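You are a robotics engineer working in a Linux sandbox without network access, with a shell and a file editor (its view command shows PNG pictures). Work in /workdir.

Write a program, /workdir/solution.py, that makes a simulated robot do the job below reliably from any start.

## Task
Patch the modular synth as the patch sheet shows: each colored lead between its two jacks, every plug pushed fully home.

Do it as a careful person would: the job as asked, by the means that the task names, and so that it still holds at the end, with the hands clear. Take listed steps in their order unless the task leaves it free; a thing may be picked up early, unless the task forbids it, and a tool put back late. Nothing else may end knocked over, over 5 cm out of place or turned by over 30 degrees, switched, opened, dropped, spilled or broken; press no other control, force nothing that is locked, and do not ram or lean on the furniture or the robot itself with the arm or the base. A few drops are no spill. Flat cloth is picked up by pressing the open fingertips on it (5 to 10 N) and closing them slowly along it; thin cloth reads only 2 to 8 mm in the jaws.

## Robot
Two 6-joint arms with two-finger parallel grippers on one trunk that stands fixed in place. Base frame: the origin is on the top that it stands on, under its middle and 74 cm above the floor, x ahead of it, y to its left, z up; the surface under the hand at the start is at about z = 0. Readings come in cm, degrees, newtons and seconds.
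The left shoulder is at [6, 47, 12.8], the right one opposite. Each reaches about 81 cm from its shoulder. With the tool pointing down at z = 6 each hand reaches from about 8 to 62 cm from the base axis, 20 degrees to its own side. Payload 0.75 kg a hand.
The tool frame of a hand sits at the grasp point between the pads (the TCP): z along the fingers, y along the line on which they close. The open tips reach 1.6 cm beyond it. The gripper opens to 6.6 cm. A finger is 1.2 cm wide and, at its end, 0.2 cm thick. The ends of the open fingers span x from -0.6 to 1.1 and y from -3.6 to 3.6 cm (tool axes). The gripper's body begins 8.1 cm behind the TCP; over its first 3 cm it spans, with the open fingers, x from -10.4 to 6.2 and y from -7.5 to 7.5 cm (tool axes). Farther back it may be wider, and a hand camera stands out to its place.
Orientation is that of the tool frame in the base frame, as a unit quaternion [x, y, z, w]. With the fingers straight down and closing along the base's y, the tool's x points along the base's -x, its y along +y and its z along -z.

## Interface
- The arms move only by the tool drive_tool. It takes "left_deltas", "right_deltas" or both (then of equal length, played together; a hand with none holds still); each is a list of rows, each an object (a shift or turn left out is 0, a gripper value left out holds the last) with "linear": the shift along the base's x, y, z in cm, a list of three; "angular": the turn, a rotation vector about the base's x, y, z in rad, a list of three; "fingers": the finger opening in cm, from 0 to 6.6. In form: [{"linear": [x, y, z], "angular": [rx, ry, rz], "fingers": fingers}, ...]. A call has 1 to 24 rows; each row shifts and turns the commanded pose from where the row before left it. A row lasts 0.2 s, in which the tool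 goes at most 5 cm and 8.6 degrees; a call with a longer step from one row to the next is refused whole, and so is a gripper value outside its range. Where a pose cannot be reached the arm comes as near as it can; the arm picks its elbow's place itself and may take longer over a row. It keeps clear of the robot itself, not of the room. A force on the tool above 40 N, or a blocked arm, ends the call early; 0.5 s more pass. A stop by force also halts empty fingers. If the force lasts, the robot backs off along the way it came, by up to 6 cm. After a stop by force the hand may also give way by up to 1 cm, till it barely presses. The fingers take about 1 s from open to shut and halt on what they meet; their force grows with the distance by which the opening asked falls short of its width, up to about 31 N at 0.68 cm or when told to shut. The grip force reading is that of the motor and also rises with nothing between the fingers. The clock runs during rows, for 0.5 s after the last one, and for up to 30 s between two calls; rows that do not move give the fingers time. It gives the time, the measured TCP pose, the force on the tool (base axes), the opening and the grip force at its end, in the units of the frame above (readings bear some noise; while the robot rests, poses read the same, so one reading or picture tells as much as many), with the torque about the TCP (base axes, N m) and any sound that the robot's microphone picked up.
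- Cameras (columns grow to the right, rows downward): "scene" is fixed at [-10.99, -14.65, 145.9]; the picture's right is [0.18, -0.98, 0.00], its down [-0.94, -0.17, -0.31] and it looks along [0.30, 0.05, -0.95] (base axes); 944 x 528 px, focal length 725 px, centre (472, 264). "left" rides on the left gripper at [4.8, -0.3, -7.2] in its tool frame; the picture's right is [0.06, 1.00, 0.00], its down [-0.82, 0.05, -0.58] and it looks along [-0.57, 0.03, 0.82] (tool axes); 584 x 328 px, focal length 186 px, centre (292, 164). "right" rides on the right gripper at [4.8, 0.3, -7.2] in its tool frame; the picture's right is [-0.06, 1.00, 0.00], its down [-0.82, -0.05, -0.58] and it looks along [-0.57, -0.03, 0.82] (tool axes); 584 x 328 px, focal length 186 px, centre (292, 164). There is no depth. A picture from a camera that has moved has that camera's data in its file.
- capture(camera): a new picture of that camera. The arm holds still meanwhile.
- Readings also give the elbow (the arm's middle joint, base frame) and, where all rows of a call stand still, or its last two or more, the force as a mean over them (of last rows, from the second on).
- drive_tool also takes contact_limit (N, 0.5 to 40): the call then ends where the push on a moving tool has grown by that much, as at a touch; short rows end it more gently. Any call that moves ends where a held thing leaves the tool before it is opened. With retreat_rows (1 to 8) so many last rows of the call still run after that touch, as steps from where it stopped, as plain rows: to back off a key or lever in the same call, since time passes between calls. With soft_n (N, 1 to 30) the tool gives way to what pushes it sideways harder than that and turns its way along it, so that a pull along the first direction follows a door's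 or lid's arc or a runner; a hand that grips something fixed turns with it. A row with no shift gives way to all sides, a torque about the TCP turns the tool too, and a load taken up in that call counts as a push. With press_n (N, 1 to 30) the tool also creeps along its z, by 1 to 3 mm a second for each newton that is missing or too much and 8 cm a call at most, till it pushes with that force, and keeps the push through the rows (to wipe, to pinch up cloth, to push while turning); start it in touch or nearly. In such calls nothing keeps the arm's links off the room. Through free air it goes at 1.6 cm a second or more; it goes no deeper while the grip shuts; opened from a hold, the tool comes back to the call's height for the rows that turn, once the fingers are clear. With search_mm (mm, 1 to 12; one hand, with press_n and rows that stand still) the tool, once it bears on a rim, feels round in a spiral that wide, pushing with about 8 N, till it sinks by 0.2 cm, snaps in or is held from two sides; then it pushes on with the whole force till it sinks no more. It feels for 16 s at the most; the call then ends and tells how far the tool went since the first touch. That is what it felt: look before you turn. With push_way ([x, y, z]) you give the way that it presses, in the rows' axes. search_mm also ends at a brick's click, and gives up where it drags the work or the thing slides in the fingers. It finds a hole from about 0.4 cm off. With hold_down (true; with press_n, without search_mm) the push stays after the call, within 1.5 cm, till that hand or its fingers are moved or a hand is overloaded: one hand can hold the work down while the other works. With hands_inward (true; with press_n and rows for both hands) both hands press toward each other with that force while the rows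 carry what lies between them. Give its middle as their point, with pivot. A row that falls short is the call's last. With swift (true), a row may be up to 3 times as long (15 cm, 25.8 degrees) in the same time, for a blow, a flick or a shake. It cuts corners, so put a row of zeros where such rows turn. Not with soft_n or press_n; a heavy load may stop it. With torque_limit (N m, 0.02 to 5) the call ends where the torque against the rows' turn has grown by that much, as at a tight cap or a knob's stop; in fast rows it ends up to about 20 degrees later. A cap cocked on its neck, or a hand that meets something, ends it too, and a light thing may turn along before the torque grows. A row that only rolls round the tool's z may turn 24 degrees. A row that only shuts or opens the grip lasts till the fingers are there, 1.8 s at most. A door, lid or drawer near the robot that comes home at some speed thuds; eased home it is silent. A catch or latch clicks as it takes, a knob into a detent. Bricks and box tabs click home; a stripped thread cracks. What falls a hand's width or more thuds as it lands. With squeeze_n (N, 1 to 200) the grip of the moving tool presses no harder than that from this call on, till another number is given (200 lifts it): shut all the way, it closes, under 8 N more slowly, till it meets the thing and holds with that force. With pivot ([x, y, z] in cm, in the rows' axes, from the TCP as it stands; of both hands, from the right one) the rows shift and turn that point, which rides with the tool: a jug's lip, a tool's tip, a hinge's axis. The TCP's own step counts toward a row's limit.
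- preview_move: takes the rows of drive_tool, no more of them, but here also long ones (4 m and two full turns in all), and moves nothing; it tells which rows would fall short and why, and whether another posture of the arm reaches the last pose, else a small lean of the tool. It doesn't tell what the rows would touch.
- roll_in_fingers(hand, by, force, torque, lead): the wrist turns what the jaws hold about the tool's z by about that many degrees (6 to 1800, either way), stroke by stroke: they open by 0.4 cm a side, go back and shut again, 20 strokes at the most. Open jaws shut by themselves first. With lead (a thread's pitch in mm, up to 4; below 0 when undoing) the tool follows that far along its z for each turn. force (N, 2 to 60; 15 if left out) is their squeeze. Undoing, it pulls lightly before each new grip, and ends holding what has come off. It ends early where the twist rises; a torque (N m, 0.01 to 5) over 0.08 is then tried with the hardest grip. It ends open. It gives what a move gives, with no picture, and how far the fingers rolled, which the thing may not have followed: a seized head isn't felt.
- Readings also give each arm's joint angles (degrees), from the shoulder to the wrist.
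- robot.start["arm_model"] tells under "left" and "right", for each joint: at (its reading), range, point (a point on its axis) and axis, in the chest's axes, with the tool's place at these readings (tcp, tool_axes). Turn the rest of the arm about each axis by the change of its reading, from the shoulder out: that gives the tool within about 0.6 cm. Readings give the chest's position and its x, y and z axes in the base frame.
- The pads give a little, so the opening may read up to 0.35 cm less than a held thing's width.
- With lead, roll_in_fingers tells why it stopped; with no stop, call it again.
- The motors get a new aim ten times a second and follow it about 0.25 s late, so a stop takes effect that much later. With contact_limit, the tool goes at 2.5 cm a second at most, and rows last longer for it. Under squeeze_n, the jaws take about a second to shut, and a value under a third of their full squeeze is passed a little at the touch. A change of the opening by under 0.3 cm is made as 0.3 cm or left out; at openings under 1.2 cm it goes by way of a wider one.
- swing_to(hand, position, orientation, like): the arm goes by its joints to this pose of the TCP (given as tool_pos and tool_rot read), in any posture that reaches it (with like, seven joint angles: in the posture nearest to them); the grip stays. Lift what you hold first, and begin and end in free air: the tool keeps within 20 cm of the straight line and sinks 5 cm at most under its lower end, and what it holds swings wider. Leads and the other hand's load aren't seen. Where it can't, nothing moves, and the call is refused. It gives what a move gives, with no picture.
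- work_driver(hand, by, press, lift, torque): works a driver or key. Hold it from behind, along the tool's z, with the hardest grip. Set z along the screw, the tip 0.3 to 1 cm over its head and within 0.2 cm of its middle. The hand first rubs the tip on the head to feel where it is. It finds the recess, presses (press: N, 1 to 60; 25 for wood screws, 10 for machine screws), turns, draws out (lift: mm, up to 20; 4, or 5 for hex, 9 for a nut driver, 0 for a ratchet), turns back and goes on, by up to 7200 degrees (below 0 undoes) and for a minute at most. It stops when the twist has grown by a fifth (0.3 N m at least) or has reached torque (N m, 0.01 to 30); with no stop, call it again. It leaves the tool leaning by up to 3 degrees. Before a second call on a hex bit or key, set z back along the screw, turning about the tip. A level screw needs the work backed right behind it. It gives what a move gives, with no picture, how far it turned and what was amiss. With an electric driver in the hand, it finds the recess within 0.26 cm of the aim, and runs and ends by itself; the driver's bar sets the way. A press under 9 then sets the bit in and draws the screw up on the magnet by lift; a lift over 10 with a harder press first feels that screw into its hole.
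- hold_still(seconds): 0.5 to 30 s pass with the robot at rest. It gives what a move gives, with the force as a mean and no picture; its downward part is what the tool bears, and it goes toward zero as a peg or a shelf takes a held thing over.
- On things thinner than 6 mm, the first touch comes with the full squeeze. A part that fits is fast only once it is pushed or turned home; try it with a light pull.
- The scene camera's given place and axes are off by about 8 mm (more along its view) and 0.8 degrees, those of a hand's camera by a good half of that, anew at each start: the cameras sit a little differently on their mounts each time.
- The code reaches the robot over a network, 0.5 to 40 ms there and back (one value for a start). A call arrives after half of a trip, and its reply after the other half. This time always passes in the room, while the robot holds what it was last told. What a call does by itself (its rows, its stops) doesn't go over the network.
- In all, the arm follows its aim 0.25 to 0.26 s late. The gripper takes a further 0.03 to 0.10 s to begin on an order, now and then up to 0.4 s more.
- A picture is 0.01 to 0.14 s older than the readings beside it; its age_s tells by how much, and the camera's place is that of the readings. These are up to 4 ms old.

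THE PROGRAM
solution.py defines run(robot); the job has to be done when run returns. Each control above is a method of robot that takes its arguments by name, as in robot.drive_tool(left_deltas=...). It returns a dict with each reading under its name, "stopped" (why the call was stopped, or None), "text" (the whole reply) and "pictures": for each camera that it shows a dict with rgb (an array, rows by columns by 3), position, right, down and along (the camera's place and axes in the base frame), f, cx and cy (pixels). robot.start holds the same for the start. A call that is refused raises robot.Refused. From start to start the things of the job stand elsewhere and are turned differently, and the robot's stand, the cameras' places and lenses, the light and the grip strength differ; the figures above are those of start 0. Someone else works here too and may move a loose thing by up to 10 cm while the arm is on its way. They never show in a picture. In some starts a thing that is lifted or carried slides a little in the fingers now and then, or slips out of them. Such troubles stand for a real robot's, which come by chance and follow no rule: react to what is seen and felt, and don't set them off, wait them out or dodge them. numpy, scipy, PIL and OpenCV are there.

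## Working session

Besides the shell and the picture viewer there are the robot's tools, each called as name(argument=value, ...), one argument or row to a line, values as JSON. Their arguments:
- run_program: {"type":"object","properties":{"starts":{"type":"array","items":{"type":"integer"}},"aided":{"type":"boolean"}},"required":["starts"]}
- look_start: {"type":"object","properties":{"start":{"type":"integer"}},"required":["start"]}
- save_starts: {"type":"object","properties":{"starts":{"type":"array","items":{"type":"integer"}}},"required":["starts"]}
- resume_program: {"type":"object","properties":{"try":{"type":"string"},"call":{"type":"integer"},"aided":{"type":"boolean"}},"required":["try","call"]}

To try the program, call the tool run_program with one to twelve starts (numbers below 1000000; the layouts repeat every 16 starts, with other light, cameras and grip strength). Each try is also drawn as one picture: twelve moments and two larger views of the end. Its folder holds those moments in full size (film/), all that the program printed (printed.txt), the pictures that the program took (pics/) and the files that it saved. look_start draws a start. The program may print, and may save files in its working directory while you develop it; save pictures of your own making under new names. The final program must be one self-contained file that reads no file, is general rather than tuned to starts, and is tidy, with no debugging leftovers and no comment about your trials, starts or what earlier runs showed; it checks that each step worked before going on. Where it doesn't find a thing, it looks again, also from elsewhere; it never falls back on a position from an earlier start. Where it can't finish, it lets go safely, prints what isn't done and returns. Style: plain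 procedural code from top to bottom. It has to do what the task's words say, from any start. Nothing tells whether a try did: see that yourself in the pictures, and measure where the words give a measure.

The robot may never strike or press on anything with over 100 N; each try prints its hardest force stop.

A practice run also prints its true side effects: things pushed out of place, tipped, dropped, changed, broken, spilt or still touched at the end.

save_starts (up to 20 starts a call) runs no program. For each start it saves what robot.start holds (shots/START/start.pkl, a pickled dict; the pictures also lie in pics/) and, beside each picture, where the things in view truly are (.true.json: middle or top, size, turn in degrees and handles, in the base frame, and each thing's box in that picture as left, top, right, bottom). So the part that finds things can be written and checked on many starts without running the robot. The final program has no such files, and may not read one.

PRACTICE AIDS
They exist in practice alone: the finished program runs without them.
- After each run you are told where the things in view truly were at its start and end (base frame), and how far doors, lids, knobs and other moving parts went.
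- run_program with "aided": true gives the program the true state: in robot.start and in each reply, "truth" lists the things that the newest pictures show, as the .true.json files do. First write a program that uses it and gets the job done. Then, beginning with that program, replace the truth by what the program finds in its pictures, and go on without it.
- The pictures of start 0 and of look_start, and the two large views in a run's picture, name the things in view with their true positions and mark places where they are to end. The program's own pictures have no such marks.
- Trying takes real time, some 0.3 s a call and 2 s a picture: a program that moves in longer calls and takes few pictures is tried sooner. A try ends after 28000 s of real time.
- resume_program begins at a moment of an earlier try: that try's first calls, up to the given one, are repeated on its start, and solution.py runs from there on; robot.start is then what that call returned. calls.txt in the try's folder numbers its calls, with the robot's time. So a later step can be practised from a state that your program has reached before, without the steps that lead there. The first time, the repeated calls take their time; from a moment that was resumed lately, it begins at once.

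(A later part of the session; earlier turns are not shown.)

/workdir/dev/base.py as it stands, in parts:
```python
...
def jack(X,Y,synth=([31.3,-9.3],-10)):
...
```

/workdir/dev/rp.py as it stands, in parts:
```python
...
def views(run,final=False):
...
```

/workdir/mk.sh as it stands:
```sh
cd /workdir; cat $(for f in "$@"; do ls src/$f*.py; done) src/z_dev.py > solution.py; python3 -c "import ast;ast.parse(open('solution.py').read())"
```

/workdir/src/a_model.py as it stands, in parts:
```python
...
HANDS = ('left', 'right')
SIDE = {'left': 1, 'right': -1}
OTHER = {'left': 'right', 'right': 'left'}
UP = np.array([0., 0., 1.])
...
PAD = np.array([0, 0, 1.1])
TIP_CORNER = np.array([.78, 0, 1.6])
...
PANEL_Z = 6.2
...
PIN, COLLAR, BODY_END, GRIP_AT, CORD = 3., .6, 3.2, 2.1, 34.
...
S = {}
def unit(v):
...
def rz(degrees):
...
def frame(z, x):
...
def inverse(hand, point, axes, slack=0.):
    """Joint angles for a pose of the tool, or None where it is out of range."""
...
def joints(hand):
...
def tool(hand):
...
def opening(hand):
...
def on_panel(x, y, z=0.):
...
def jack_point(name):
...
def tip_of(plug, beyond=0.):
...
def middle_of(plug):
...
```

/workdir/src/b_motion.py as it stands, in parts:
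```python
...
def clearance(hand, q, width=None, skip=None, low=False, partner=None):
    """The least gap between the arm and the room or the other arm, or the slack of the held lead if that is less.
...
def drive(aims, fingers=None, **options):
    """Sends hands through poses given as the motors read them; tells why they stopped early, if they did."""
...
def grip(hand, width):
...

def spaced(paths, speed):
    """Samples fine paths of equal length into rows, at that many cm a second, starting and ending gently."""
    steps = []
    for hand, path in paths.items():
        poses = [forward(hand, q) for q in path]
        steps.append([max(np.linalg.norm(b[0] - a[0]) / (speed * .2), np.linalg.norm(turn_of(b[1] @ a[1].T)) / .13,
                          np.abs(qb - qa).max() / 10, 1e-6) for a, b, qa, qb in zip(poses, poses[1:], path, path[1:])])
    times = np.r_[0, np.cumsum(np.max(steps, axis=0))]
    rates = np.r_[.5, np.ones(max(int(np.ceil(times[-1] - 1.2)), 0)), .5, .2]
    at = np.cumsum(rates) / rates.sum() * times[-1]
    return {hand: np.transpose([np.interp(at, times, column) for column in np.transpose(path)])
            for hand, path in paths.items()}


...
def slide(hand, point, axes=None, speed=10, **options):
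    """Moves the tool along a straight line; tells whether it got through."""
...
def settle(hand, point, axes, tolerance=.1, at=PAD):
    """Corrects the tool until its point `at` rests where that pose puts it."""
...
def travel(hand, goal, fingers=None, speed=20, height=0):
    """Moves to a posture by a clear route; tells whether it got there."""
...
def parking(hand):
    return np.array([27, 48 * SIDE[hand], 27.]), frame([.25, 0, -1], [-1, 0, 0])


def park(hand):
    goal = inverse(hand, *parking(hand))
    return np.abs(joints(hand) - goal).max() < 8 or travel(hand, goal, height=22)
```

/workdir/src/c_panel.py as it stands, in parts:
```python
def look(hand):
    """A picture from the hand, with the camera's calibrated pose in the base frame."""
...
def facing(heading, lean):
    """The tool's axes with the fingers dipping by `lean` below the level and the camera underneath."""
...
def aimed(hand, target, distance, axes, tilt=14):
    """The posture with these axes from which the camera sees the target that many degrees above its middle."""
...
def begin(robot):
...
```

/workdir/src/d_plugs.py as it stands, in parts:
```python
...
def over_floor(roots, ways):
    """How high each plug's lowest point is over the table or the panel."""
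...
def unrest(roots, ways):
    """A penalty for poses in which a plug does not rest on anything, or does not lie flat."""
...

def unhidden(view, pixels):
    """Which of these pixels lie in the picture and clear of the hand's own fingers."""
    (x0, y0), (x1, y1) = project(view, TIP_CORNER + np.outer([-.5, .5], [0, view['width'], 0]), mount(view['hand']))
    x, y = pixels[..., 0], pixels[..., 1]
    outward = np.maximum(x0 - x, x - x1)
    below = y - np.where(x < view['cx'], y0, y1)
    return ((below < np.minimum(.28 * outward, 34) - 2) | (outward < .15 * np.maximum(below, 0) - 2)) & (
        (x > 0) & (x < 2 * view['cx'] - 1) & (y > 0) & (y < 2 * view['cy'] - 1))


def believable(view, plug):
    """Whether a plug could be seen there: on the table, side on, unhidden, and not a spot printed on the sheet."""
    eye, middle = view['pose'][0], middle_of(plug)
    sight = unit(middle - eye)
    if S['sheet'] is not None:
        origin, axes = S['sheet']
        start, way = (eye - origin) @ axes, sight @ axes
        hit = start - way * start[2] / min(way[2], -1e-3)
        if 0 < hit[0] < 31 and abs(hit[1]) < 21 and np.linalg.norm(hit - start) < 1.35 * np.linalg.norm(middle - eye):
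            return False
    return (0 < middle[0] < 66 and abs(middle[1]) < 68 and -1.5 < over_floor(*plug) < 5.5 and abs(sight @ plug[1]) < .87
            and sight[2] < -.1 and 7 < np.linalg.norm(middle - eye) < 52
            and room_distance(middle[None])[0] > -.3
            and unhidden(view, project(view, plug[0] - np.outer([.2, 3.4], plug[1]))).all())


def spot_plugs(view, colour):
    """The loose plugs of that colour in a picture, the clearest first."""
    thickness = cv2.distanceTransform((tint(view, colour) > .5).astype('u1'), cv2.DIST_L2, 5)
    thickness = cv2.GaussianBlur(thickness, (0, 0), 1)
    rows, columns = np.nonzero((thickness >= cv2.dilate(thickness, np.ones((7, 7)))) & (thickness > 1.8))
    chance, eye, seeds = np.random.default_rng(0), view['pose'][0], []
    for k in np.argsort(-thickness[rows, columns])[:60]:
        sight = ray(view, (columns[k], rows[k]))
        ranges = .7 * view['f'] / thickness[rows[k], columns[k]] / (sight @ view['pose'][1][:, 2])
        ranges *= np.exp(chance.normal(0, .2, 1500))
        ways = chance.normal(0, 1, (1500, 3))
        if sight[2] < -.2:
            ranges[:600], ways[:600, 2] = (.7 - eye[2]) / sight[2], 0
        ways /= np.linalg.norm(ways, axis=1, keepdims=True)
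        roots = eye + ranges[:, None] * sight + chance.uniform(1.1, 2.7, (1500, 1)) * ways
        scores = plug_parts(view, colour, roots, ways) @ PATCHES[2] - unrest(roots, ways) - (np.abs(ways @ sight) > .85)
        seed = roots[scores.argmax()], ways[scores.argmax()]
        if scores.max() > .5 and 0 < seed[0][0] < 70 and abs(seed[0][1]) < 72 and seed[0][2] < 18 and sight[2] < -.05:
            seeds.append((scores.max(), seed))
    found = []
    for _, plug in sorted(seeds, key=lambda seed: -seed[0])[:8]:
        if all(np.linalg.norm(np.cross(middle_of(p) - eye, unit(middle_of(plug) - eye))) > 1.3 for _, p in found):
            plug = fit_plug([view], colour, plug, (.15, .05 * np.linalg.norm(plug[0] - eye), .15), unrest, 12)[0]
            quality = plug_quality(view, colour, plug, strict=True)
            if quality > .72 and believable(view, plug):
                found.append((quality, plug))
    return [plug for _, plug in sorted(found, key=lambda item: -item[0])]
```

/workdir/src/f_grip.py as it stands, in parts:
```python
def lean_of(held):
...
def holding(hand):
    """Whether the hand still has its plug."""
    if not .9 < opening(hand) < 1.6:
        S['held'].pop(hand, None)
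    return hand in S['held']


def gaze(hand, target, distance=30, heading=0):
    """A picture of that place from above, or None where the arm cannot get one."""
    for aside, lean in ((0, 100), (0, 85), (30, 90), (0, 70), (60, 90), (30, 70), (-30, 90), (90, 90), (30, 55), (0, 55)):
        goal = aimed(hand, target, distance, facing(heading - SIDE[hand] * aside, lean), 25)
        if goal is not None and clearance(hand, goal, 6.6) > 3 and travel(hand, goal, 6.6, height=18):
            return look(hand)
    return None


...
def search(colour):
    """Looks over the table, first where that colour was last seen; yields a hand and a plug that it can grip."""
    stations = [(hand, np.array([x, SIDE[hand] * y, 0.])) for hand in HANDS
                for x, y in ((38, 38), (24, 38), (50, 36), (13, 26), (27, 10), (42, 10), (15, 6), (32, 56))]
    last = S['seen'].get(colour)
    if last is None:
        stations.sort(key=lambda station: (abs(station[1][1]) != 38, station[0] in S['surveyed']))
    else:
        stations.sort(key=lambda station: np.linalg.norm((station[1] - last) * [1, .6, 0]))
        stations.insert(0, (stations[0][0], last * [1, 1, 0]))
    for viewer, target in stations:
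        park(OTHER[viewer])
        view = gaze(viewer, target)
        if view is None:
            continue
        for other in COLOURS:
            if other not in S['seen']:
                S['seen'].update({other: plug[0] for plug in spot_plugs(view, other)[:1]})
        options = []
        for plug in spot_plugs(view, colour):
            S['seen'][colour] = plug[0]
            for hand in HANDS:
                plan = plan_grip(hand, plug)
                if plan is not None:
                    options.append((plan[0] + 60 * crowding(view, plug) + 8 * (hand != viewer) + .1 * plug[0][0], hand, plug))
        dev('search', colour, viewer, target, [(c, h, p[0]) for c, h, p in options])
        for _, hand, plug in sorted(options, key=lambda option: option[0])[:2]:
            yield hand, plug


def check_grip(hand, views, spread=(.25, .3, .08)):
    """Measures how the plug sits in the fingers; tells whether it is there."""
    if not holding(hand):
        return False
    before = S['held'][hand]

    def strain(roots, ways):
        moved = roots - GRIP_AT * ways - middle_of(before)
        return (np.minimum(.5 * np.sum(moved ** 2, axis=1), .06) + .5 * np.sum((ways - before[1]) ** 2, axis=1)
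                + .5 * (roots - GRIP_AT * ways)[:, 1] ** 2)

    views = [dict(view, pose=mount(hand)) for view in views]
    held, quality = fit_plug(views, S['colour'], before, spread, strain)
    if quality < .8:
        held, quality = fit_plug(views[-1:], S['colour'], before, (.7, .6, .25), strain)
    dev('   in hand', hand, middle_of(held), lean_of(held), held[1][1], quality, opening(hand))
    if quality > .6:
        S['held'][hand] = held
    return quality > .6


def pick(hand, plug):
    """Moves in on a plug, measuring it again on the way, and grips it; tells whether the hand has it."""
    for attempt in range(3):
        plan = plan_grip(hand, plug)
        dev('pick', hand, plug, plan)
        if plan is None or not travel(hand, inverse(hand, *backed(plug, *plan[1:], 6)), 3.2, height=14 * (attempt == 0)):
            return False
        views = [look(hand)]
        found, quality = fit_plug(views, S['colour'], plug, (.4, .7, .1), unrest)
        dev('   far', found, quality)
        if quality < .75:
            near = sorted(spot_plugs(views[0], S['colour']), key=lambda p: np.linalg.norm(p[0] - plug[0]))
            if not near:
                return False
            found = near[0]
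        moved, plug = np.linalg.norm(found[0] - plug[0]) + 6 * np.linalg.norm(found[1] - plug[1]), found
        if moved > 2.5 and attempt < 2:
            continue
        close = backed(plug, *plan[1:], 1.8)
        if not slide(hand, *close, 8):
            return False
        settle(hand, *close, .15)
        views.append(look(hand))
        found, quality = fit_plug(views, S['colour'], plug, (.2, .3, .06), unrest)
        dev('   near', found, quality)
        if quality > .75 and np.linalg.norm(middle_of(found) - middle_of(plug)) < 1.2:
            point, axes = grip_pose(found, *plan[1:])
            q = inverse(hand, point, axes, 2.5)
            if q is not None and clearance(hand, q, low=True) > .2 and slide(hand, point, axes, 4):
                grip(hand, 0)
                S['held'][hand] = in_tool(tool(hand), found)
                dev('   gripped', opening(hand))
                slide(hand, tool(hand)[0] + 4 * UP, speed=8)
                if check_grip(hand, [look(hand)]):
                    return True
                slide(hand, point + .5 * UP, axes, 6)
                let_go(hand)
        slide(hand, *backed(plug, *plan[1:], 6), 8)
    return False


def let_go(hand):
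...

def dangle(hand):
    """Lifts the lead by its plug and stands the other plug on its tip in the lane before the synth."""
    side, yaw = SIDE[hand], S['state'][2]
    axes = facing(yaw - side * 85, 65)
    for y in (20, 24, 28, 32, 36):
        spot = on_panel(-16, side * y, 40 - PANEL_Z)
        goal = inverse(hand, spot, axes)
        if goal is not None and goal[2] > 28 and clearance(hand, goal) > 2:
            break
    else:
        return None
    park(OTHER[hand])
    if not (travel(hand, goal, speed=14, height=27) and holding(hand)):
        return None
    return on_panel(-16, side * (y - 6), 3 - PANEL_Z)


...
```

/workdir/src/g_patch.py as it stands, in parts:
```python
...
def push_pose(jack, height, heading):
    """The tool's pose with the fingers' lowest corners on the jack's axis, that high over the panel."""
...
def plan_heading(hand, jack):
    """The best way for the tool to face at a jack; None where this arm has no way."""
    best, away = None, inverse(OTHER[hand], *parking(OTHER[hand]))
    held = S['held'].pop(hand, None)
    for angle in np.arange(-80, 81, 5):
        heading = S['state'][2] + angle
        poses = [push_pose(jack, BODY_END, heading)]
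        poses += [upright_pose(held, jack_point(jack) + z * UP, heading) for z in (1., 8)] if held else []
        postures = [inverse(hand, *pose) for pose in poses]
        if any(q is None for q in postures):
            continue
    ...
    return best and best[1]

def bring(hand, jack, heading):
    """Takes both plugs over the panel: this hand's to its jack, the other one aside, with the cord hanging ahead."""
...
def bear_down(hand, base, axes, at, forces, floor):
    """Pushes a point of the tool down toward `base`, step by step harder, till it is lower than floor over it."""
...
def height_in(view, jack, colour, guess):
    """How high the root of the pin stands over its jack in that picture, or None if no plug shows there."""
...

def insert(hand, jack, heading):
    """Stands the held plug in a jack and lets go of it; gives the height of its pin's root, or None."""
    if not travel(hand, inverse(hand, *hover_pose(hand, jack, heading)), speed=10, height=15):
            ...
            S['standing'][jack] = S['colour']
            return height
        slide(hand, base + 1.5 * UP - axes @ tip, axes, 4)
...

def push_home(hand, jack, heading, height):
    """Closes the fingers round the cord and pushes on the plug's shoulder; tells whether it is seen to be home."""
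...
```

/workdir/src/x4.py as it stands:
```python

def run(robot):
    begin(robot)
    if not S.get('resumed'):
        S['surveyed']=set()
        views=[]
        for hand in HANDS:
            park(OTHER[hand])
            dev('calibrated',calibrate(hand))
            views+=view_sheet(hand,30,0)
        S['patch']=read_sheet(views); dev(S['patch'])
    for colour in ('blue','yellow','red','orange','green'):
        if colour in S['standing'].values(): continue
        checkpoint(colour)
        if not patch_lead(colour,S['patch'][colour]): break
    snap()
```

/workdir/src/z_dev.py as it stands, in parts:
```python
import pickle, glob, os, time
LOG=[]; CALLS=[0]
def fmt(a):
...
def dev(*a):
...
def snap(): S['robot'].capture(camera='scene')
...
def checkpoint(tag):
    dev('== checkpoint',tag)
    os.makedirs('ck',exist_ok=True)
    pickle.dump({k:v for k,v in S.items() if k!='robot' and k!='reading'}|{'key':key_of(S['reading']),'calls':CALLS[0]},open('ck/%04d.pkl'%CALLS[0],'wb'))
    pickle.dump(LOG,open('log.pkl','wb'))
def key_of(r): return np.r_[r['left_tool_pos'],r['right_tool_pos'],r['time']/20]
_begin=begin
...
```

View /workdir/start0/pics/000_scene.png

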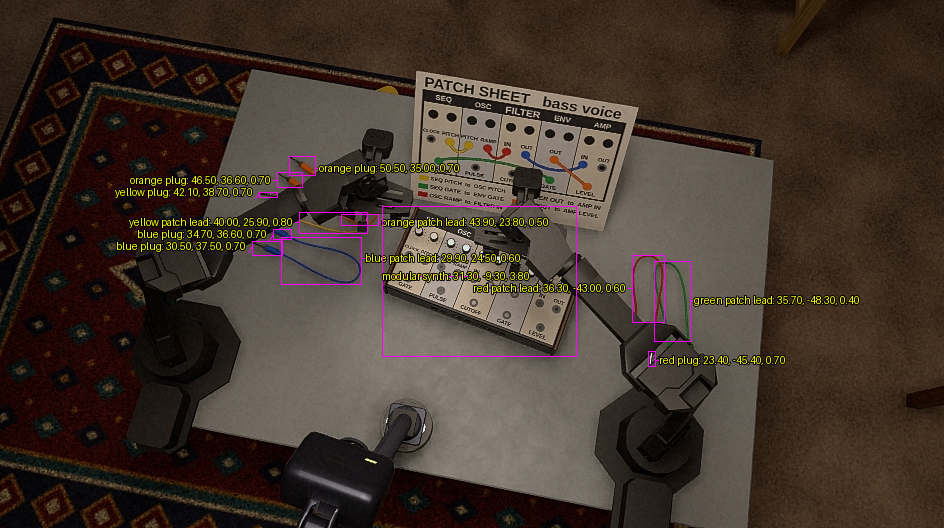

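```bash
cd /workdir && ls runs && cat runs/017*/dev.txt | cut -c1-220 | head -120; cat dev/rp.py; cat mont.py
```

```text
002_start1
003_start0
004_start0
005_start0
006_start0
007_start0
008_start0
009_start0
010_start1
010_start3
010_start5
010_start6
011_start2
011_start9
012_start0
012_start14
012_start3
012_start5
013_start0
013_start3
014_start0
015_start0
016_start0
017_start0
018_start0
[34 48s] resumed 0.03
[34 48s] == checkpoint blue
[37 53s] search blue left [38. 38.  0.] ((3.45 left [34.45 37.02  0.62]))
[37 53s] pick left ([34.45 37.02  0.62] [ 0.24  0.97 -0.01]) (0.00 35 [0. 0. 1.])
[39 59s]    far ([34.58 36.98  0.53] [ 0.26  0.97 -0.  ]) 1.00
[41 60s]    near ([34.58 36.99  0.47] [0.25 0.97 0.01]) 1.00
[43 64s]    gripped 1.24
[45 65s]    in hand left [-0.24  0.01  1.12] 33.40 0.00 1.00 1.24
[48 74s] dangle left [17.78  5.43  3.  ]
[51 78s]    hanging ([16.53  6.87  0.7 ] [-0.58 -0.8  -0.13]) 0.01 [19.22 13.21 35.36]
[53 81s]    hanging ([17.91  7.2   2.57] [-0.2  -0.5  -0.84]) -0.06 [19.35 13.2  38.28]
[55 83s]    hanging ([19.92  9.84  3.05] [-0.11 -0.27 -0.96]) 0.08 [19.44 13.18 40.09]
[55 83s] pick right ([19.92  9.84  3.05] [-0.11 -0.27 -0.96]) (0.00 35 [-0.17 -0.98  0.  ])
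[57 86s]    far ([18.55  7.53  5.06] [-0.01 -0.14 -0.99]) 1.00
[57 86s] pick right ([18.55  7.53  5.06] [-0.01 -0.14 -0.99]) (0.80 35 [-0.34 -0.94  0.  ])
[59 89s]    far ([18.72  7.78  4.9 ] [-0.05 -0.16 -0.99]) 1.00
[62 92s]    near ([18.58  7.39  5.09] [-0.04 -0.14 -0.99]) 1.00
[64 95s]    gripped 1.19
[66 96s]    in hand right [0.2  0.01 1.07] 34.72 -0.01 1.00 1.19
[66 96s] == checkpoint both held
[67 96s] heading right AMP IN (0.00 5.61 2.51)
[68 98s] together 4.33 6.90 5.15
[72 104s]    in hand right [0.25 0.01 0.99] 35.68 -0.01 1.00 1.19
[74 106s]    track True
[74 106s]    in hand right [0.3  0.01 0.9 ] 36.64 -0.01 1.00 1.18
[76 108s]    track True
[81 112s]    tip 0.12 [ 0.16  0.17 -0.31] (-0.20 -0.20 8.40)
[82 112s]    >> ['the right tool went since the first touch: [0.45, -0.17, -1.05]', 'stopped in row 3 (right hand): it sank and bears again, or is held from two sides; the commanded pose is now the measured one']
[83 126s]    in hand right [ 0.45  0.01 -0.17] 43.96 -0.03 1.00 0.91
[83 126s]    tip [ 0.33 -0.   -0.76] (-0.30 -1.50 -0.50)
[87 130s]    stands AMP IN [0.09 0.   2.12] [ 0.06 -0.01 -1.  ] 1.00
[89 132s]    push 4 [0.18 0.11 5.18] (-1.40 0.00 9.00) 0.43
[90 133s]    push 9 [ 0.04 -0.    4.56] (-1.00 1.20 10.00) 0.43
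[91 134s]    push 13 [0.2  0.05 4.4 ] (-1.40 0.50 19.20) 0.43
[92 135s]    push 17 [0.19 0.01 4.27] (-0.90 -1.80 23.50) 0.43
[93 135s]    >> ['heard: snap']
[93 136s]    push 21 [ 0.03 -0.13  3.43] (0.50 1.40 17.50) 0.43
[97 140s]    stands AMP IN [0.05 0.   0.09] [ 0.04 -0.   -1.  ] 1.00
[98 142s] home AMP IN True
[100 145s] heading left FILTER OUT (0.00 -24.41 2.17)
[103 148s]    in hand left [-0.3   0.01  1.31] 31.84 0.01 1.00 1.23
[105 150s]    track True
[105 150s]    in hand left [-0.35  0.    1.43] 30.42 -0.01 1.00 1.23
[107 151s]    track True
[111 155s]    tip 0.06 [ 0.1  -0.11 -0.5 ] (0.60 0.00 2.40)
[113 156s]    >> ['the left tool went since the first touch: [0.23, -0.13, -0.65]', 'stopped in row 3 (left hand): it sank and bears again, or is held from two sides; the commanded pose is now the measured one']
[114 162s]    in hand left [-0.43  0.01  1.42] 35.24 0.01 1.00 1.24
[114 162s]    tip [ 0.86 -0.39 -1.4 ] (1.10 1.60 -0.20)
[117 165s]    track True
[117 165s]    in hand left [-0.44  0.02  1.43] 38.20 0.03 1.00 1.24
[119 167s]    track True
[125 172s]    tip 0.14 [ 0.3  -0.31 -0.14] (-1.60 -0.10 5.70)
[126 172s]    >> ['the left tool went since the first touch: [0.63, -0.23, -0.66]', 'stopped in row 3 (left hand): it sank and bears again, or is held from two sides; the commanded pose is now the measured one']
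[127 182s]    in hand left [-1.19  0.01  2.21] 29.44 -0.00 1.00 1.24
[127 182s]    tip [ 1.38 -0.78 -0.62] (0.00 -3.30 -0.90)
[130 186s]    track True
[130 186s]    in hand left [-0.98  0.01  2.11] 31.73 0.00 1.00 1.24
[132 187s]    track True
[137 191s]    tip 0.11 [-0.26  0.16 -0.47] (-0.20 0.20 2.80)
[138 191s]    >> ['the left tool went since the first touch: [-0.53, 0.02, -0.85]', 'stopped in row 3 (left hand): it sank and bears again, or is held from two sides; the commanded pose is now the measured one']
[139 202s]    in hand left [-1.15 -0.19  2.09] 29.47 -0.08 0.71 1.24
[139 202s]    tip [-0.93 -0.56 -1.1 ] (0.60 2.50 -0.30)
import sys, glob, pickle, os
sys.path.insert(0,'/workdir')
from mont import mont
def load(parts='abcde'):
    g={'dev':lambda *a:None,'checkpoint':lambda *a:None}
    for p in parts:
        for f in glob.glob(f'/workdir/src/{p}_*.py'): exec(compile(open(f).read(),f,'exec'),g)
    return g
globals().update(load('abcdefg'))
np.set_printoptions(suppress=True,precision=2,linewidth=220)
def views(run,final=False):
    d=glob.glob(f'/workdir/runs/{run}*')[0]
    L=pickle.load(open(d+'/log.pkl','rb'))
    files=[f for f in sorted(glob.glob(d+'/pics/*.png'),key=lambda f:int(os.path.basename(f).split('_')[0])) if '/000_' not in f][-len(L):]
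    cks=sorted(glob.glob(d+'/ck/*.pkl'))
    if cks: S.update(pickle.load(open(cks[-1],'rb')))
    for e,f in zip(L,files):
        assert e['cam'] in os.path.basename(f),(e['cam'],f)
        if e['cam']=='scene': continue
        S.update(state=L[-1]['state'] if final else e['state'],mount=e['mount'],reading=e['reading'],standing=e['standing']); S.update({k:e[k] for k in ('held','white','colour','sheet') if e.get(k) is not None or k=='sheet' and k in e})
        h=e['cam']; v={k:e['pic'][k] for k in ('f','cx','cy')}
        v.update(rgb=cv2.imread(f)[...,::-1].copy(),hand=h,read=read_joints(h),width=opening(h),truth=e['truth'],call=e['call'],file=f,log=e); v['pose']=camera(h,v['read'])
        yield v
def truths(v,sy=None):
    T=v['truth'] or []
    for t in T:
        if t['name']=='modular synth': S['tsy']=t
    sy=S['tsy']; out=[]
    for t in T:
        if t['name'].endswith(' plug'):
            c=np.array(t['centre'])+[S['state'][0]-sy['centre'][0],S['state'][1]-sy['centre'][1],0]
            out.append((t['name'][:-5],c,rz(t['yaw']-90)[:,0],t['tilt']))
    return out
S['white']={h:np.array([1.15,1,.86],'f4') for h in HANDS}
def draw_plug(v,plug,scale=4,half=None,gamma=.7):
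    root,way=plug; c=project(v,root-.3*way); d=np.linalg.norm(root-v['pose'][0])
    half=half or int(4.6*v['f']/max((root-v['pose'][0])@v['pose'][1][:,2],3))
    sc=400/(2*half)
    M=np.array([[sc,0,200-sc*c[0]],[0,sc,200-sc*c[1]]])
    im=cv2.warpAffine((255*(v['rgb'][...,::-1]/255.)**gamma).astype('u1'),M,(400,400),flags=cv2.INTER_CUBIC)
    sight=v['pose'][0]-root+1.9*way; tw=unit(sight-way*(sight@way)); ax=np.array([way,np.cross(tw,way),tw])
    for p in project(v,root+OUTLINE[0].reshape(-1,3)@ax):
        q=M@[*p,1]; cv2.circle(im,(int(q[0]*16),int(q[1]*16)),14,(0,255,0),-1,cv2.LINE_AA,4)
    return im
import cv2, numpy as np, sys
def mont(files, out, cols=2, scale=1.0, labels=None):
    ims=[cv2.imread(f) if isinstance(f,str) else f for f in files]
    ims=[cv2.resize(i,None,fx=scale,fy=scale,interpolation=cv2.INTER_AREA if scale<1 else cv2.INTER_CUBIC) for i in ims]
    h=max(i.shape[0] for i in ims); w=max(i.shape[1] for i in ims)
    rows=(len(ims)+cols-1)//cols
    M=np.zeros((h*rows,w*cols,3),np.uint8)
    for k,i in enumerate(ims):
        i=i.copy()
        lab=labels[k] if labels else (files[k].split('/')[-1] if isinstance(files[k],str) else str(k))
        cv2.putText(i,lab,(4,14),cv2.FONT_HERSHEY_SIMPLEX,0.45,(0,255,255),1)
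        M[(k//cols)*h:(k//cols)*h+i.shape[0],(k%cols)*w:(k%cols)*w+i.shape[1]]=i
    cv2.imwrite(out,M)
if __name__=='__main__':
    mont(sys.argv[4:],sys.argv[1],int(sys.argv[2]),float(sys.argv[3]))
```

```bash
cd /workdir && cat > src/x5.py <<'E'

def tr(r,colour):
    return [(np.round(t['centre'],1).tolist(),round(t['tilt'])) for t in r['truth'] if t['name']==colour+' plug' and t['centre'][2]<20]
def watch(n,dt=.5):
    for k in range(n):
        S['reading']=S['robot'].hold_still(seconds=dt)
        dev('w',tool('left')[0][2],tr(S['reading'],'blue'))
def run(robot):
    begin(robot)
    S['colour']='blue'
    for hand,plug in search('blue'):
        if pick(hand,plug): break
    other=OTHER[hand]
    foot=dangle(hand)
    goal = aimed(other, foot + 2 * UP, 22, facing(S['state'][2] + SIDE[hand] * 75, 50), 22)
    travel(other, goal, 6.6, height=20)
    checkpoint('hang')
    look(other); watch(6); watch(1,8); look(other); watch(6); watch(1,8); look(other); watch(6)
    for k in range(5):
        slide(hand,tool(hand)[0]-1*UP,speed=3); look(other); watch(2)
    for k in range(5):
        slide(hand,tool(hand)[0]+1*UP,speed=3); look(other); watch(3)
E
sh mk.sh a_ b_ c_ d_ e_ f_ g_ x5
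```

```text
(no output)
```

resume_program(
  try="016_start0",
  call=34,
  aided=true,
)

```text
start 0: the program ran to its end; ended at 149 s after 81 calls; force stops 0; side effects: modular blue lead b is still touched; picture: runs/019_start0/film.png
truly, at the start (base frame, cm): yellow patch lead middle [40.0, 25.9, 0.8]; yellow plug middle [38.0, 38.7, 0.7], turned -180.0 degrees; yellow plug middle [42.1, 38.7, 0.7], turned 179.0 degrees; green patch lead middle [35.7, -48.3, 0.4]; green plug middle [23.8, -53.6, 0.7], turned -75.0 degrees; green plug middle [22.7, -49.7, 0.7], turned -74.0 degrees; red patch lead middle [36.3, -43.0, 0.6]; red plug middle [23.4, -45.4, 0.7], turned -90.0 degrees; red plug middle [23.4, -40.6, 0.7], turned -99.0 degrees; blue patch lead middle [29.9, 24.5, 0.6]; blue plug middle [30.5, 37.5, 0.7], turned 168.0 degrees; blue plug middle [34.7, 36.6, 0.7], turned 164.0 degrees; orange patch lead middle [43.9, 23.8, 0.5]; orange plug middle [46.5, 36.6, 0.7], turned 158.0 degrees; orange plug middle [50.5, 35.0, 0.7], turned 155.0 degrees; modular synth middle [31.3, -9.3, 3.8], turned -100.0 degrees
truly, at the end (base frame, cm): yellow patch lead middle [40.0, 25.9, 0.8]; yellow plug middle [38.0, 38.7, 0.7], turned -180.0 degrees; yellow plug middle [42.1, 38.7, 0.7], turned 179.0 degrees; green patch lead middle [35.7, -48.3, 0.4]; green plug middle [23.8, -53.6, 0.7], turned -75.0 degrees; green plug middle [22.7, -49.7, 0.7], turned -74.0 degrees; red patch lead middle [36.3, -43.0, 0.6]; red plug middle [23.4, -45.4, 0.7], turned -90.0 degrees; red plug middle [23.4, -40.6, 0.7], turned -99.0 degrees; blue patch lead middle [19.5, 6.9, 27.5]; blue plug middle [17.9, 6.5, 5.7], turned 39.0 degrees;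 blue plug middle [19.0, 13.2, 37.8], turned -145.0 degrees; orange patch lead middle [43.9, 23.8, 0.5]; orange plug middle [46.5, 36.6, 0.7], turned 158.0 degrees; orange plug middle [50.5, 35.0, 0.7], turned 155.0 degrees; modular synth middle [31.3, -9.3, 3.8], turned -100.0 degrees
truly, parts that move: yellow mailer tuck flap turns from 90 (shut) to 0 (open) degrees: -0 at the start, -0 to -0 on the way, -0 at the end
```

```bash
cd /workdir && tail -50 runs/019*/dev.txt | cut -c1-200
```

```text
[39 59s]    far ([34.55 37.02  0.52] [ 0.26  0.96 -0.01]) 1.00
[41 60s]    near ([34.49 37.03  0.39] [0.22 0.97 0.  ]) 1.00
[43 63s]    gripped 1.24
[45 65s]    in hand left [-0.1   0.02  1.3 ] 32.74 -0.01 1.00 1.24
[47 74s] == checkpoint hang
[49 75s] w 39.94 (((19.30 6.40 5.20) 2))
[50 76s] w 39.94 (((18.80 8.80 5.20) 5))
[51 77s] w 40.00 (((18.20 9.90 5.30) 6))
[52 78s] w 40.00 (((17.90 9.20 5.30) 5))
[53 79s] w 40.00 (((18.10 7.10 5.30) 1))
[54 80s] w 40.00 (((18.40 5.10 5.40) 2))
[55 89s] w 40.12 (((18.30 6.30 5.40) 0))
[57 90s] w 40.18 (((18.30 6.30 5.40) 0))
[58 91s] w 40.18 (((18.30 6.30 5.40) 0))
[59 92s] w 40.24 (((18.30 6.30 5.40) 0))
[60 93s] w 40.24 (((18.30 6.30 5.40) 0))
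[61 94s] w 40.24 (((18.30 6.30 5.40) 0))
[62 95s] w 40.24 (((18.30 6.30 5.40) 0))
[63 104s] w 40.24 (((18.30 6.30 5.40) 0))
[65 104s] w 40.24 (((18.30 6.30 5.40) 0))
[66 106s] w 40.30 (((18.30 6.30 5.40) 0))
[67 106s] w 40.30 (((18.30 6.30 5.40) 0))
[68 108s] w 40.30 (((18.30 6.30 5.40) 0))
[69 109s] w 40.30 (((18.30 6.30 5.40) 0))
[70 110s] w 40.30 (((18.30 6.30 5.40) 0))
[73 112s] w 39.41 (((18.30 6.30 5.40) 0))
[74 113s] w 39.41 (((18.30 6.30 5.40) 0))
[77 115s] w 38.37 (((18.30 6.30 5.40) 0))
[78 116s] w 38.37 (((18.30 6.30 5.40) 0))
[81 119s] w 37.42 (((17.30 6.60 3.10) 2))
[82 120s] w 37.42 (((17.30 6.60 3.10) 2))
[85 122s] w 36.32 (((17.30 6.60 3.10) 2))
[86 123s] w 36.32 (((17.30 6.60 3.10) 2))
[89 126s] w 35.31 (((17.50 6.30 3.10) 9))
[90 127s] w 35.31 (((17.50 6.30 3.10) 9))
[93 129s] w 36.23 (((17.30 6.40 3.10) 6))
[94 130s] w 36.23 (((17.30 6.40 3.10) 6))
[95 131s] w 36.29 (((17.30 6.40 3.10) 6))
[98 134s] w 37.35 (((17.20 6.60 3.10) 2))
[99 135s] w 37.35 (((17.20 6.60 3.10) 2))
[100 136s] w 37.35 (((17.20 6.60 3.10) 2))
[103 138s] w 38.33 (((17.80 6.40 3.50) 0))
[104 139s] w 38.33 (((17.90 6.40 3.50) 0))
[105 140s] w 38.39 (((17.90 6.40 3.50) 0))
[108 143s] w 39.42 (((17.90 6.50 4.70) 0))
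[109 144s] w 39.48 (((17.90 6.50 4.70) 0))
[110 145s] w 39.48 (((17.90 6.50 4.70) 0))
[113 147s] w 40.50 (((17.90 6.50 5.70) 0))
[114 148s] w 40.50 (((17.90 6.50 5.70) 0))
[115 149s] w 40.56 (((17.90 6.50 5.70) 0))
```

```bash
cd /workdir && cat t16.py | head -60 && python3 - <<'E'
import re
p='src/d_plugs.py'; s=open(p).read()
s=s.replace('''def unhidden(view, pixels):''','''def slant(roots, ways):
    """A penalty for poses in which a plug does not hang or stand pin down."""
    return .15 * (1 + ways[:, 2])


def unhidden(view, pixels):''')
s=s.replace('def spot_plugs(view, colour):','def spot_plugs(view, colour, penalty=unrest):')
s=s.replace('PATCHES[2] - unrest(roots, ways) - (np','PATCHES[2] - penalty(roots, ways) - (np')
s=s.replace('.15), unrest, 12)[0]','.15), penalty, 12)[0]')
s=s.replace('-1.5 < over_floor(*plug) < 5.5','-1.5 < over_floor(*plug) < 9')
open(p,'w').write(s)
p='src/f_grip.py'; s=open(p).read()
s=s.replace("stations.sort(key=lambda station: (abs(station[1][1]) != 38, station[0] in S['surveyed']))","stations.sort(key=lambda station: abs(station[1][1]) != 38)")
s=s.replace('def pick(hand, plug):','def pick(hand, plug, penalty=unrest):')
s=s.replace("(.4, .7, .1), unrest)","(.4, .7, .1), penalty)").replace("(.2, .3, .06), unrest)","(.2, .3, .06), penalty)")
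s=s.replace("near = sorted(spot_plugs(views[0], S['colour']), key","near = sorted(spot_plugs(views[0], S['colour'], penalty), key")
s=s.replace('''    if not .9 < opening(hand) < 1.6:
        S['held'].pop(hand, None)
    return hand in S['held']
''','''    if hand in S['held'] and not .8 < opening(hand) < 1.6:
        dev('!! lost', hand, opening(hand))
        S['seen'][S['colour']] = tool(hand)[0]
        del S['held'][hand]
    return hand in S['held']


def firm(hand):
    """Whether the plug sits in the fingers well enough to be put into a jack."""
    held = S['held'][hand]
    return 23 < lean_of(held) < 52 and abs(held[1][1]) < .2 and np.linalg.norm(middle_of(held) - PAD) < 1.1
''')
i=s.index('def dangle(hand):')
s=s[:i]+'''def lay_down(hand):
    """Puts the held plug down on the table before the synth; tells whether the hand is empty then."""
    axes = facing(S['state'][2] - SIDE[hand] * 70, 65)
    lowest = max((axes @ point)[2] * -1 for point in (tip_of(S['held'][hand]), TIP_CORNER, PAD + [-.7, 0, .7]))
    for y in (24, 28, 20, 16, 12, 8, 4, 0, -4):
        spot = on_panel(-15, SIDE[hand] * y, lowest + .8 - PANEL_Z)
        goal = inverse(hand, spot, axes)
        if goal is not None and clearance(hand, goal, 2.6, low=True) > 1 and travel(hand, goal, speed=12, height=16):
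            dev('laid down', hand, spot)
            let_go(hand)
            S['seen'][S['colour']] = spot
            slide(hand, spot - 6 * axes[:, 2])
            park(hand)
            return True
    return False


def dangle(hand):
    """Lifts the lead by its plug till the other plug hangs over the lane before the synth; gives that place."""
    side, yaw = SIDE[hand], S['state'][2]
    axes = facing(yaw - side * 85, 65)
    for y in (20, 24, 28, 32, 36):
        goal = inverse(hand, on_panel(-16, side * y, 40 - PANEL_Z), axes)
        if goal is not None and goal[2] > 28 and clearance(hand, goal, partner=parking(OTHER[hand])) > 2:
            if park(OTHER[hand]) and travel(hand, goal, speed=14, height=34) and holding(hand):
                return on_panel(-16, side * (y - 6), 5 - PANEL_Z)
            break
    return None


def hand_over(hand):
    """Gets the lead's other plug into the other hand; tells whether that worked."""
    other, foot = OTHER[hand], dangle(hand)
    dev('dangle', hand, foot)
    snap()
    if foot is None:
        return False
    for heading, distance in ((75, 22), (60, 22), (45, 24)):
        goal = aimed(other, foot, distance, facing(S['state'][2] + SIDE[hand] * heading, 50), 22)
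        if goal is None or clearance(other, goal, 6.6) < 1 or not travel(other, goal, 6.6, height=20):
            continue
        before = None
        for _ in range(8):
            wait(other, 6 if before is None else 2.3)
            plugs = [p for p in spot_plugs(look(other), S['colour'], slant) if np.linalg.norm(p[0] - foot) < 16]
            if not holding(hand):
                return False
            if not plugs:
                break
            plug = min(plugs, key=lambda p: np.linalg.norm(p[0] - foot))
            dev('   hanging', plug, over_floor(*plug), tool(hand)[0])
            if plug[1][2] > -.85 and tool(hand)[0][2] < 46:
                slide(hand, tool(hand)[0] + 2.5 * UP, speed=3)
            elif before is not None and np.linalg.norm(np.cross(plug[0] - before[0], unit(plug[0] - tool(other)[0]))) < .5:
                if pick(other, plug, slant):
                    return True
                break
            before = plug
    return False
'''
open(p,'w').write(s)
p='src/b_motion.py'; s=open(p).read()
s=s.replace('''def spaced(paths, speed):''','''def wait(hand, seconds):
    drive({hand: [S['aim'][hand]] * int(seconds / .2)})


def spaced(paths, speed):''')
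s=s.replace('''    return np.array([27, 48 * SIDE[hand], 27.]), frame([.25, 0, -1], [-1, 0, 0])
''','''    return inverse(hand, np.array([27, 48 * SIDE[hand], 27.]), frame([.25, 0, -1], [-1, 0, 0]))
''')
s=s.replace('''    goal = inverse(hand, *parking(hand))
    return np.abs(joints(hand) - goal).max() < 8 or travel(hand, goal, height=22)''','''    return np.abs(joints(hand) - parking(hand)).max() < 8 or travel(hand, parking(hand), height=22)''')
open(p,'w').write(s)
p='src/g_patch.py'; s=open(p).read()
s=s.replace("inverse(OTHER[hand], *parking(OTHER[hand]))","parking(OTHER[hand])")
i=s.index('def push_home(')
s=s[:i]+'''def push_home(hand, jack):
    """Closes the fingers round the cord and pushes on the plug's shoulder; tells whether it is seen to be home."""
    heading = plan_heading(hand, jack)
    if heading is None or not park(OTHER[hand]):
        return False
    colour, ahead = S['standing'][jack], rz(heading)[:, 0]
    point, axes = push_pose(jack, BODY_END + 2.6, heading)
    outside = point - 3.5 * ahead
    if not travel(hand, inverse(hand, outside, axes, 2.5), 2.6, 12):
        return False
    for attempt in range(4):
        height = height_in(look(hand), jack, colour, 1.2 if attempt == 0 else .3)
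        if height is None or height < .35 or attempt == 3:
            break
        point, axes = push_pose(jack, height + BODY_END + .6, heading)
        if not slide(hand, point, axes, 5):
            break
        settle(hand, point, axes, .1, TIP_CORNER)
        look(hand)
        grip(hand, .5)
        level = bear_down(hand, jack_point(jack) + .12 * ahead, axes, TIP_CORNER, range(1, 34, 4), BODY_END + .25)
        slide(hand, *push_pose(jack, max(level, BODY_END) + .8, heading), 4)
        let_go(hand)
        slide(hand, outside, axes, 6)
    slide(hand, outside - 4 * ahead + 4 * UP, axes)
    if height is None:
        del S['standing'][jack]
    dev('home', jack, height)
    snap()
    return height is not None and height < .35


def plug_in(hand, jack):
    """Takes the held plug to a jack and stands it there."""
    heading = plan_heading(hand, jack)
    if heading is None or not (bring(hand, jack, heading) if OTHER[hand] in S['held'] else park(OTHER[hand])):
        return False
    snap()
    if not insert(hand, jack, heading):
        return False
    ahead = rz(heading)[:, 0]
    slide(hand, tool(hand)[0] - 3.5 * ahead + 1.5 * UP, speed=5)
    slide(hand, tool(hand)[0] - 4 * ahead + 4 * UP)
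    return True


def take_back(hand, jack):
    """Draws a plug out of its jack again, so that its lead can be lifted by it."""
    colour = S['standing'].pop(jack)
    if park(OTHER[hand]) and pick(hand, (jack_point(jack) + 1.2 * UP, -UP), slant):
        return True
    S['standing'][jack] = colour
    return False


def patch_lead(colour, pair):
    """Takes the next step that the lead's state calls for, till both plugs are home; tells whether they are."""
    S['colour'] = colour
    jacks, hands = dict(zip(HANDS, pair)), dict(zip(pair, HANDS))
    for step in range(24):
        held = [hand for hand in list(S['held']) if holding(hand)]
        vacant = [jack for jack in pair if jack not in S['standing']]
        checkpoint('%s %s %s' % (colour, held, vacant))
        if not vacant:
            if all([push_home(hands[jack], jack) for jack in sorted(pair, key=lambda j: tool(hands[j])[0][2])]):
                return True
        elif len(held) == len(vacant):
            hand = min(held[::-1], key=firm)
            if not (firm(hand) and plug_in(hand, jacks[hand] if jacks[hand] in vacant else vacant[0])) and holding(hand):
                lay_down(hand)
        elif held:
            if not hand_over(held[0]) and holding(held[0]):
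                lay_down(held[0])
        elif len(vacant) == 2 or not any(take_back(hands[jack], jack) for jack in pair if jack not in vacant):
            any(pick(hand, plug) for hand, plug in search(colour))
    return False
'''
s=s.replace('''lets go of it; gives the height of its pin's root, or None."""''','''lets go of it; tells whether that worked."""''')
a=s.index('def insert('); b=s.index('def push_home(')
s=s[:a]+s[a:b].replace('return None','return False').replace('return height','return True')+s[b:]
open(p,'w').write(s)
p='src/x4.py'; s=open(p).read()
s=s.replace("        S['surveyed']=set()\n","").replace("""        if colour in S['standing'].values(): continue
        checkpoint(colour)
        if not patch_lead(colour,S['patch'][colour]): break
""","""        if colour in S.setdefault('done',[]): continue
        if not patch_lead(colour,S['patch'][colour]): break
        S['done'].append(colour)
    for hand in HANDS: park(hand)
""")
open(p,'w').write(s)
p='src/z_dev.py'; s=open(p).read()
s=s.replace("    dev('== checkpoint',tag)\n","    dev('== checkpoint',tag)\n    if os.path.exists('/workdir/STOP'): raise SystemError('stop')\n    S['cks']=S.get('cks',0)+1\n    if S['cks']>MAXCK: raise SystemError('too many steps')\n")
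s=s.replace("LOG=[]; CALLS=[0]","LOG=[]; CALLS=[0]; MAXCK=34")
open(p,'w').write(s)
E
sh mk.sh a_ b_ c_ d_ e_ f_ g_ x4
```

```text
from dev.rp import *
import json
V=list(views('012_start0',True))
S['held']={}; S['sheet']=None; S['colour']=None
way=np.array([np.cos(.57),0,np.sin(.57)]); held=(PAD+GRIP_AT*way,way)
P={'red': ['OSC RAMP', 'FILTER IN'], 'orange': ['ENV OUT', 'AMP LEVEL'], 'yellow': ['SEQ PITCH', 'OSC PITCH'], 'green': ['SEQ GATE', 'ENV GATE'], 'blue': ['FILTER OUT', 'AMP IN']}
log=[]
plan_heading.__globals__['dev']=lambda *a:log.append(a[-1])
for order in (('blue','yellow','red','orange','green'),('red','blue','yellow','orange','green'),('yellow','red','blue','orange','green')):
  print(order)
  for k in range(0,16):
    T=json.load(open(glob.glob(f'/workdir/shots/{k}/pics/*scene.true.json')[0]))['things']
    y=[t for t in T if 'synth' in t['name']][0]
    S['state'][:3]=[*y['centre'][:2],y['yaw']+90]; S['standing']={}; log.clear()
    for c in order:
        for h,j in zip(HANDS,P[c]):
            S['held']={h:held}; plan_heading(h,j); S['standing'][j]=c
    print('%2d %5.1f %3.0f'%(k,*S['state'][1:3]),' '.join('%4.0f/%.1f'%(b[1]-S['state'][2],b[2]) if b else '  ----  ' for b in log))
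```

resume_program(
  try="016_start0",
  call=34,
  aided=true,
)

```text
start 0: the program crashed; ended at 1463 s after 983 calls; force stops 7, the hardest at 50 N; side effects: modular orange lead b is still touched; picture: runs/020_start0/film.png
truly, at the start (base frame, cm): yellow patch lead middle [40.0, 25.9, 0.8]; yellow plug middle [38.0, 38.7, 0.7], turned -180.0 degrees; yellow plug middle [42.1, 38.7, 0.7], turned 179.0 degrees; green patch lead middle [35.7, -48.3, 0.4]; green plug middle [23.8, -53.6, 0.7], turned -75.0 degrees; green plug middle [22.7, -49.7, 0.7], turned -74.0 degrees; red patch lead middle [36.3, -43.0, 0.6]; red plug middle [23.4, -45.4, 0.7], turned -90.0 degrees; red plug middle [23.4, -40.6, 0.7], turned -99.0 degrees; blue patch lead middle [29.9, 24.5, 0.6]; blue plug middle [30.5, 37.5, 0.7], turned 168.0 degrees; blue plug middle [34.7, 36.6, 0.7], turned 164.0 degrees; orange patch lead middle [43.9, 23.8, 0.5]; orange plug middle [46.5, 36.6, 0.7], turned 158.0 degrees; orange plug middle [50.5, 35.0, 0.7], turned 155.0 degrees; modular synth middle [31.3, -9.3, 3.8], turned -100.0 degrees
truly, at the end (base frame, cm): yellow patch lead middle [24.0, 4.2, 9.8]; yellow plug middle [28.6, 7.5, 6.3], turned -84.0 degrees; yellow plug middle [28.4, 4.0, 6.3], turned 69.0 degrees; green patch lead middle [35.7, -48.3, 0.4]; green plug middle [23.8, -53.7, 0.7], turned -75.0 degrees; green plug middle [22.7, -49.7, 0.7], turned -74.0 degrees; red patch lead middle [21.0, 2.4, 9.8]; red plug middle [28.2, 0.5, 6.4], turned -101.0 degrees; red plug middle [28.0, -2.9, 6.3], turned 134.0 degrees; blue patch lead middle [33.7, -12.5, 14.7]; blue plug middle [27.2, -16.9, 6.3], turned -39.0 degrees; blue plug middle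 [27.8, -6.4, 6.3], turned -67.0 degrees; orange patch lead middle [7.1, -22.7, 2.6]; orange plug middle [16.4, -19.4, 0.7], turned -134.0 degrees; orange plug middle [16.1, -32.3, 4.3], turned 15.0 degrees; modular synth middle [29.1, -4.8, 3.8], turned -93.0 degrees
truly, parts that move: yellow mailer tuck flap turns from 90 (shut) to 0 (open) degrees: -0 at the start, -0 to -0 on the way, -0 at the end
Traceback (most recent call last):
  File "solution.py", line 1369, in run
    try: _run(robot)
         ~~~~^^^^^^^
  File "solution.py", line 1322, in run
    if not patch_lead(colour,S['patch'][colour]): break
           ~~~~~~~~~~^^^^^^^^^^^^^^^^^^^^^^^^^^^
  File "solution.py", line 1296, in patch_lead
    checkpoint('%s %s %s' % (colour, held, vacant))
    ~~~~~~~~~~^^^^^^^^^^^^^^^^^^^^^^^^^^^^^^^^^^^^^
  File "solution.py", line 1353, in checkpoint
    if S['cks']>MAXCK: raise SystemError('too many steps')
                       ^^^^^^^^^^^^^^^^^^^^^^^^^^^^^^^^^^^
SystemError: too many steps
```

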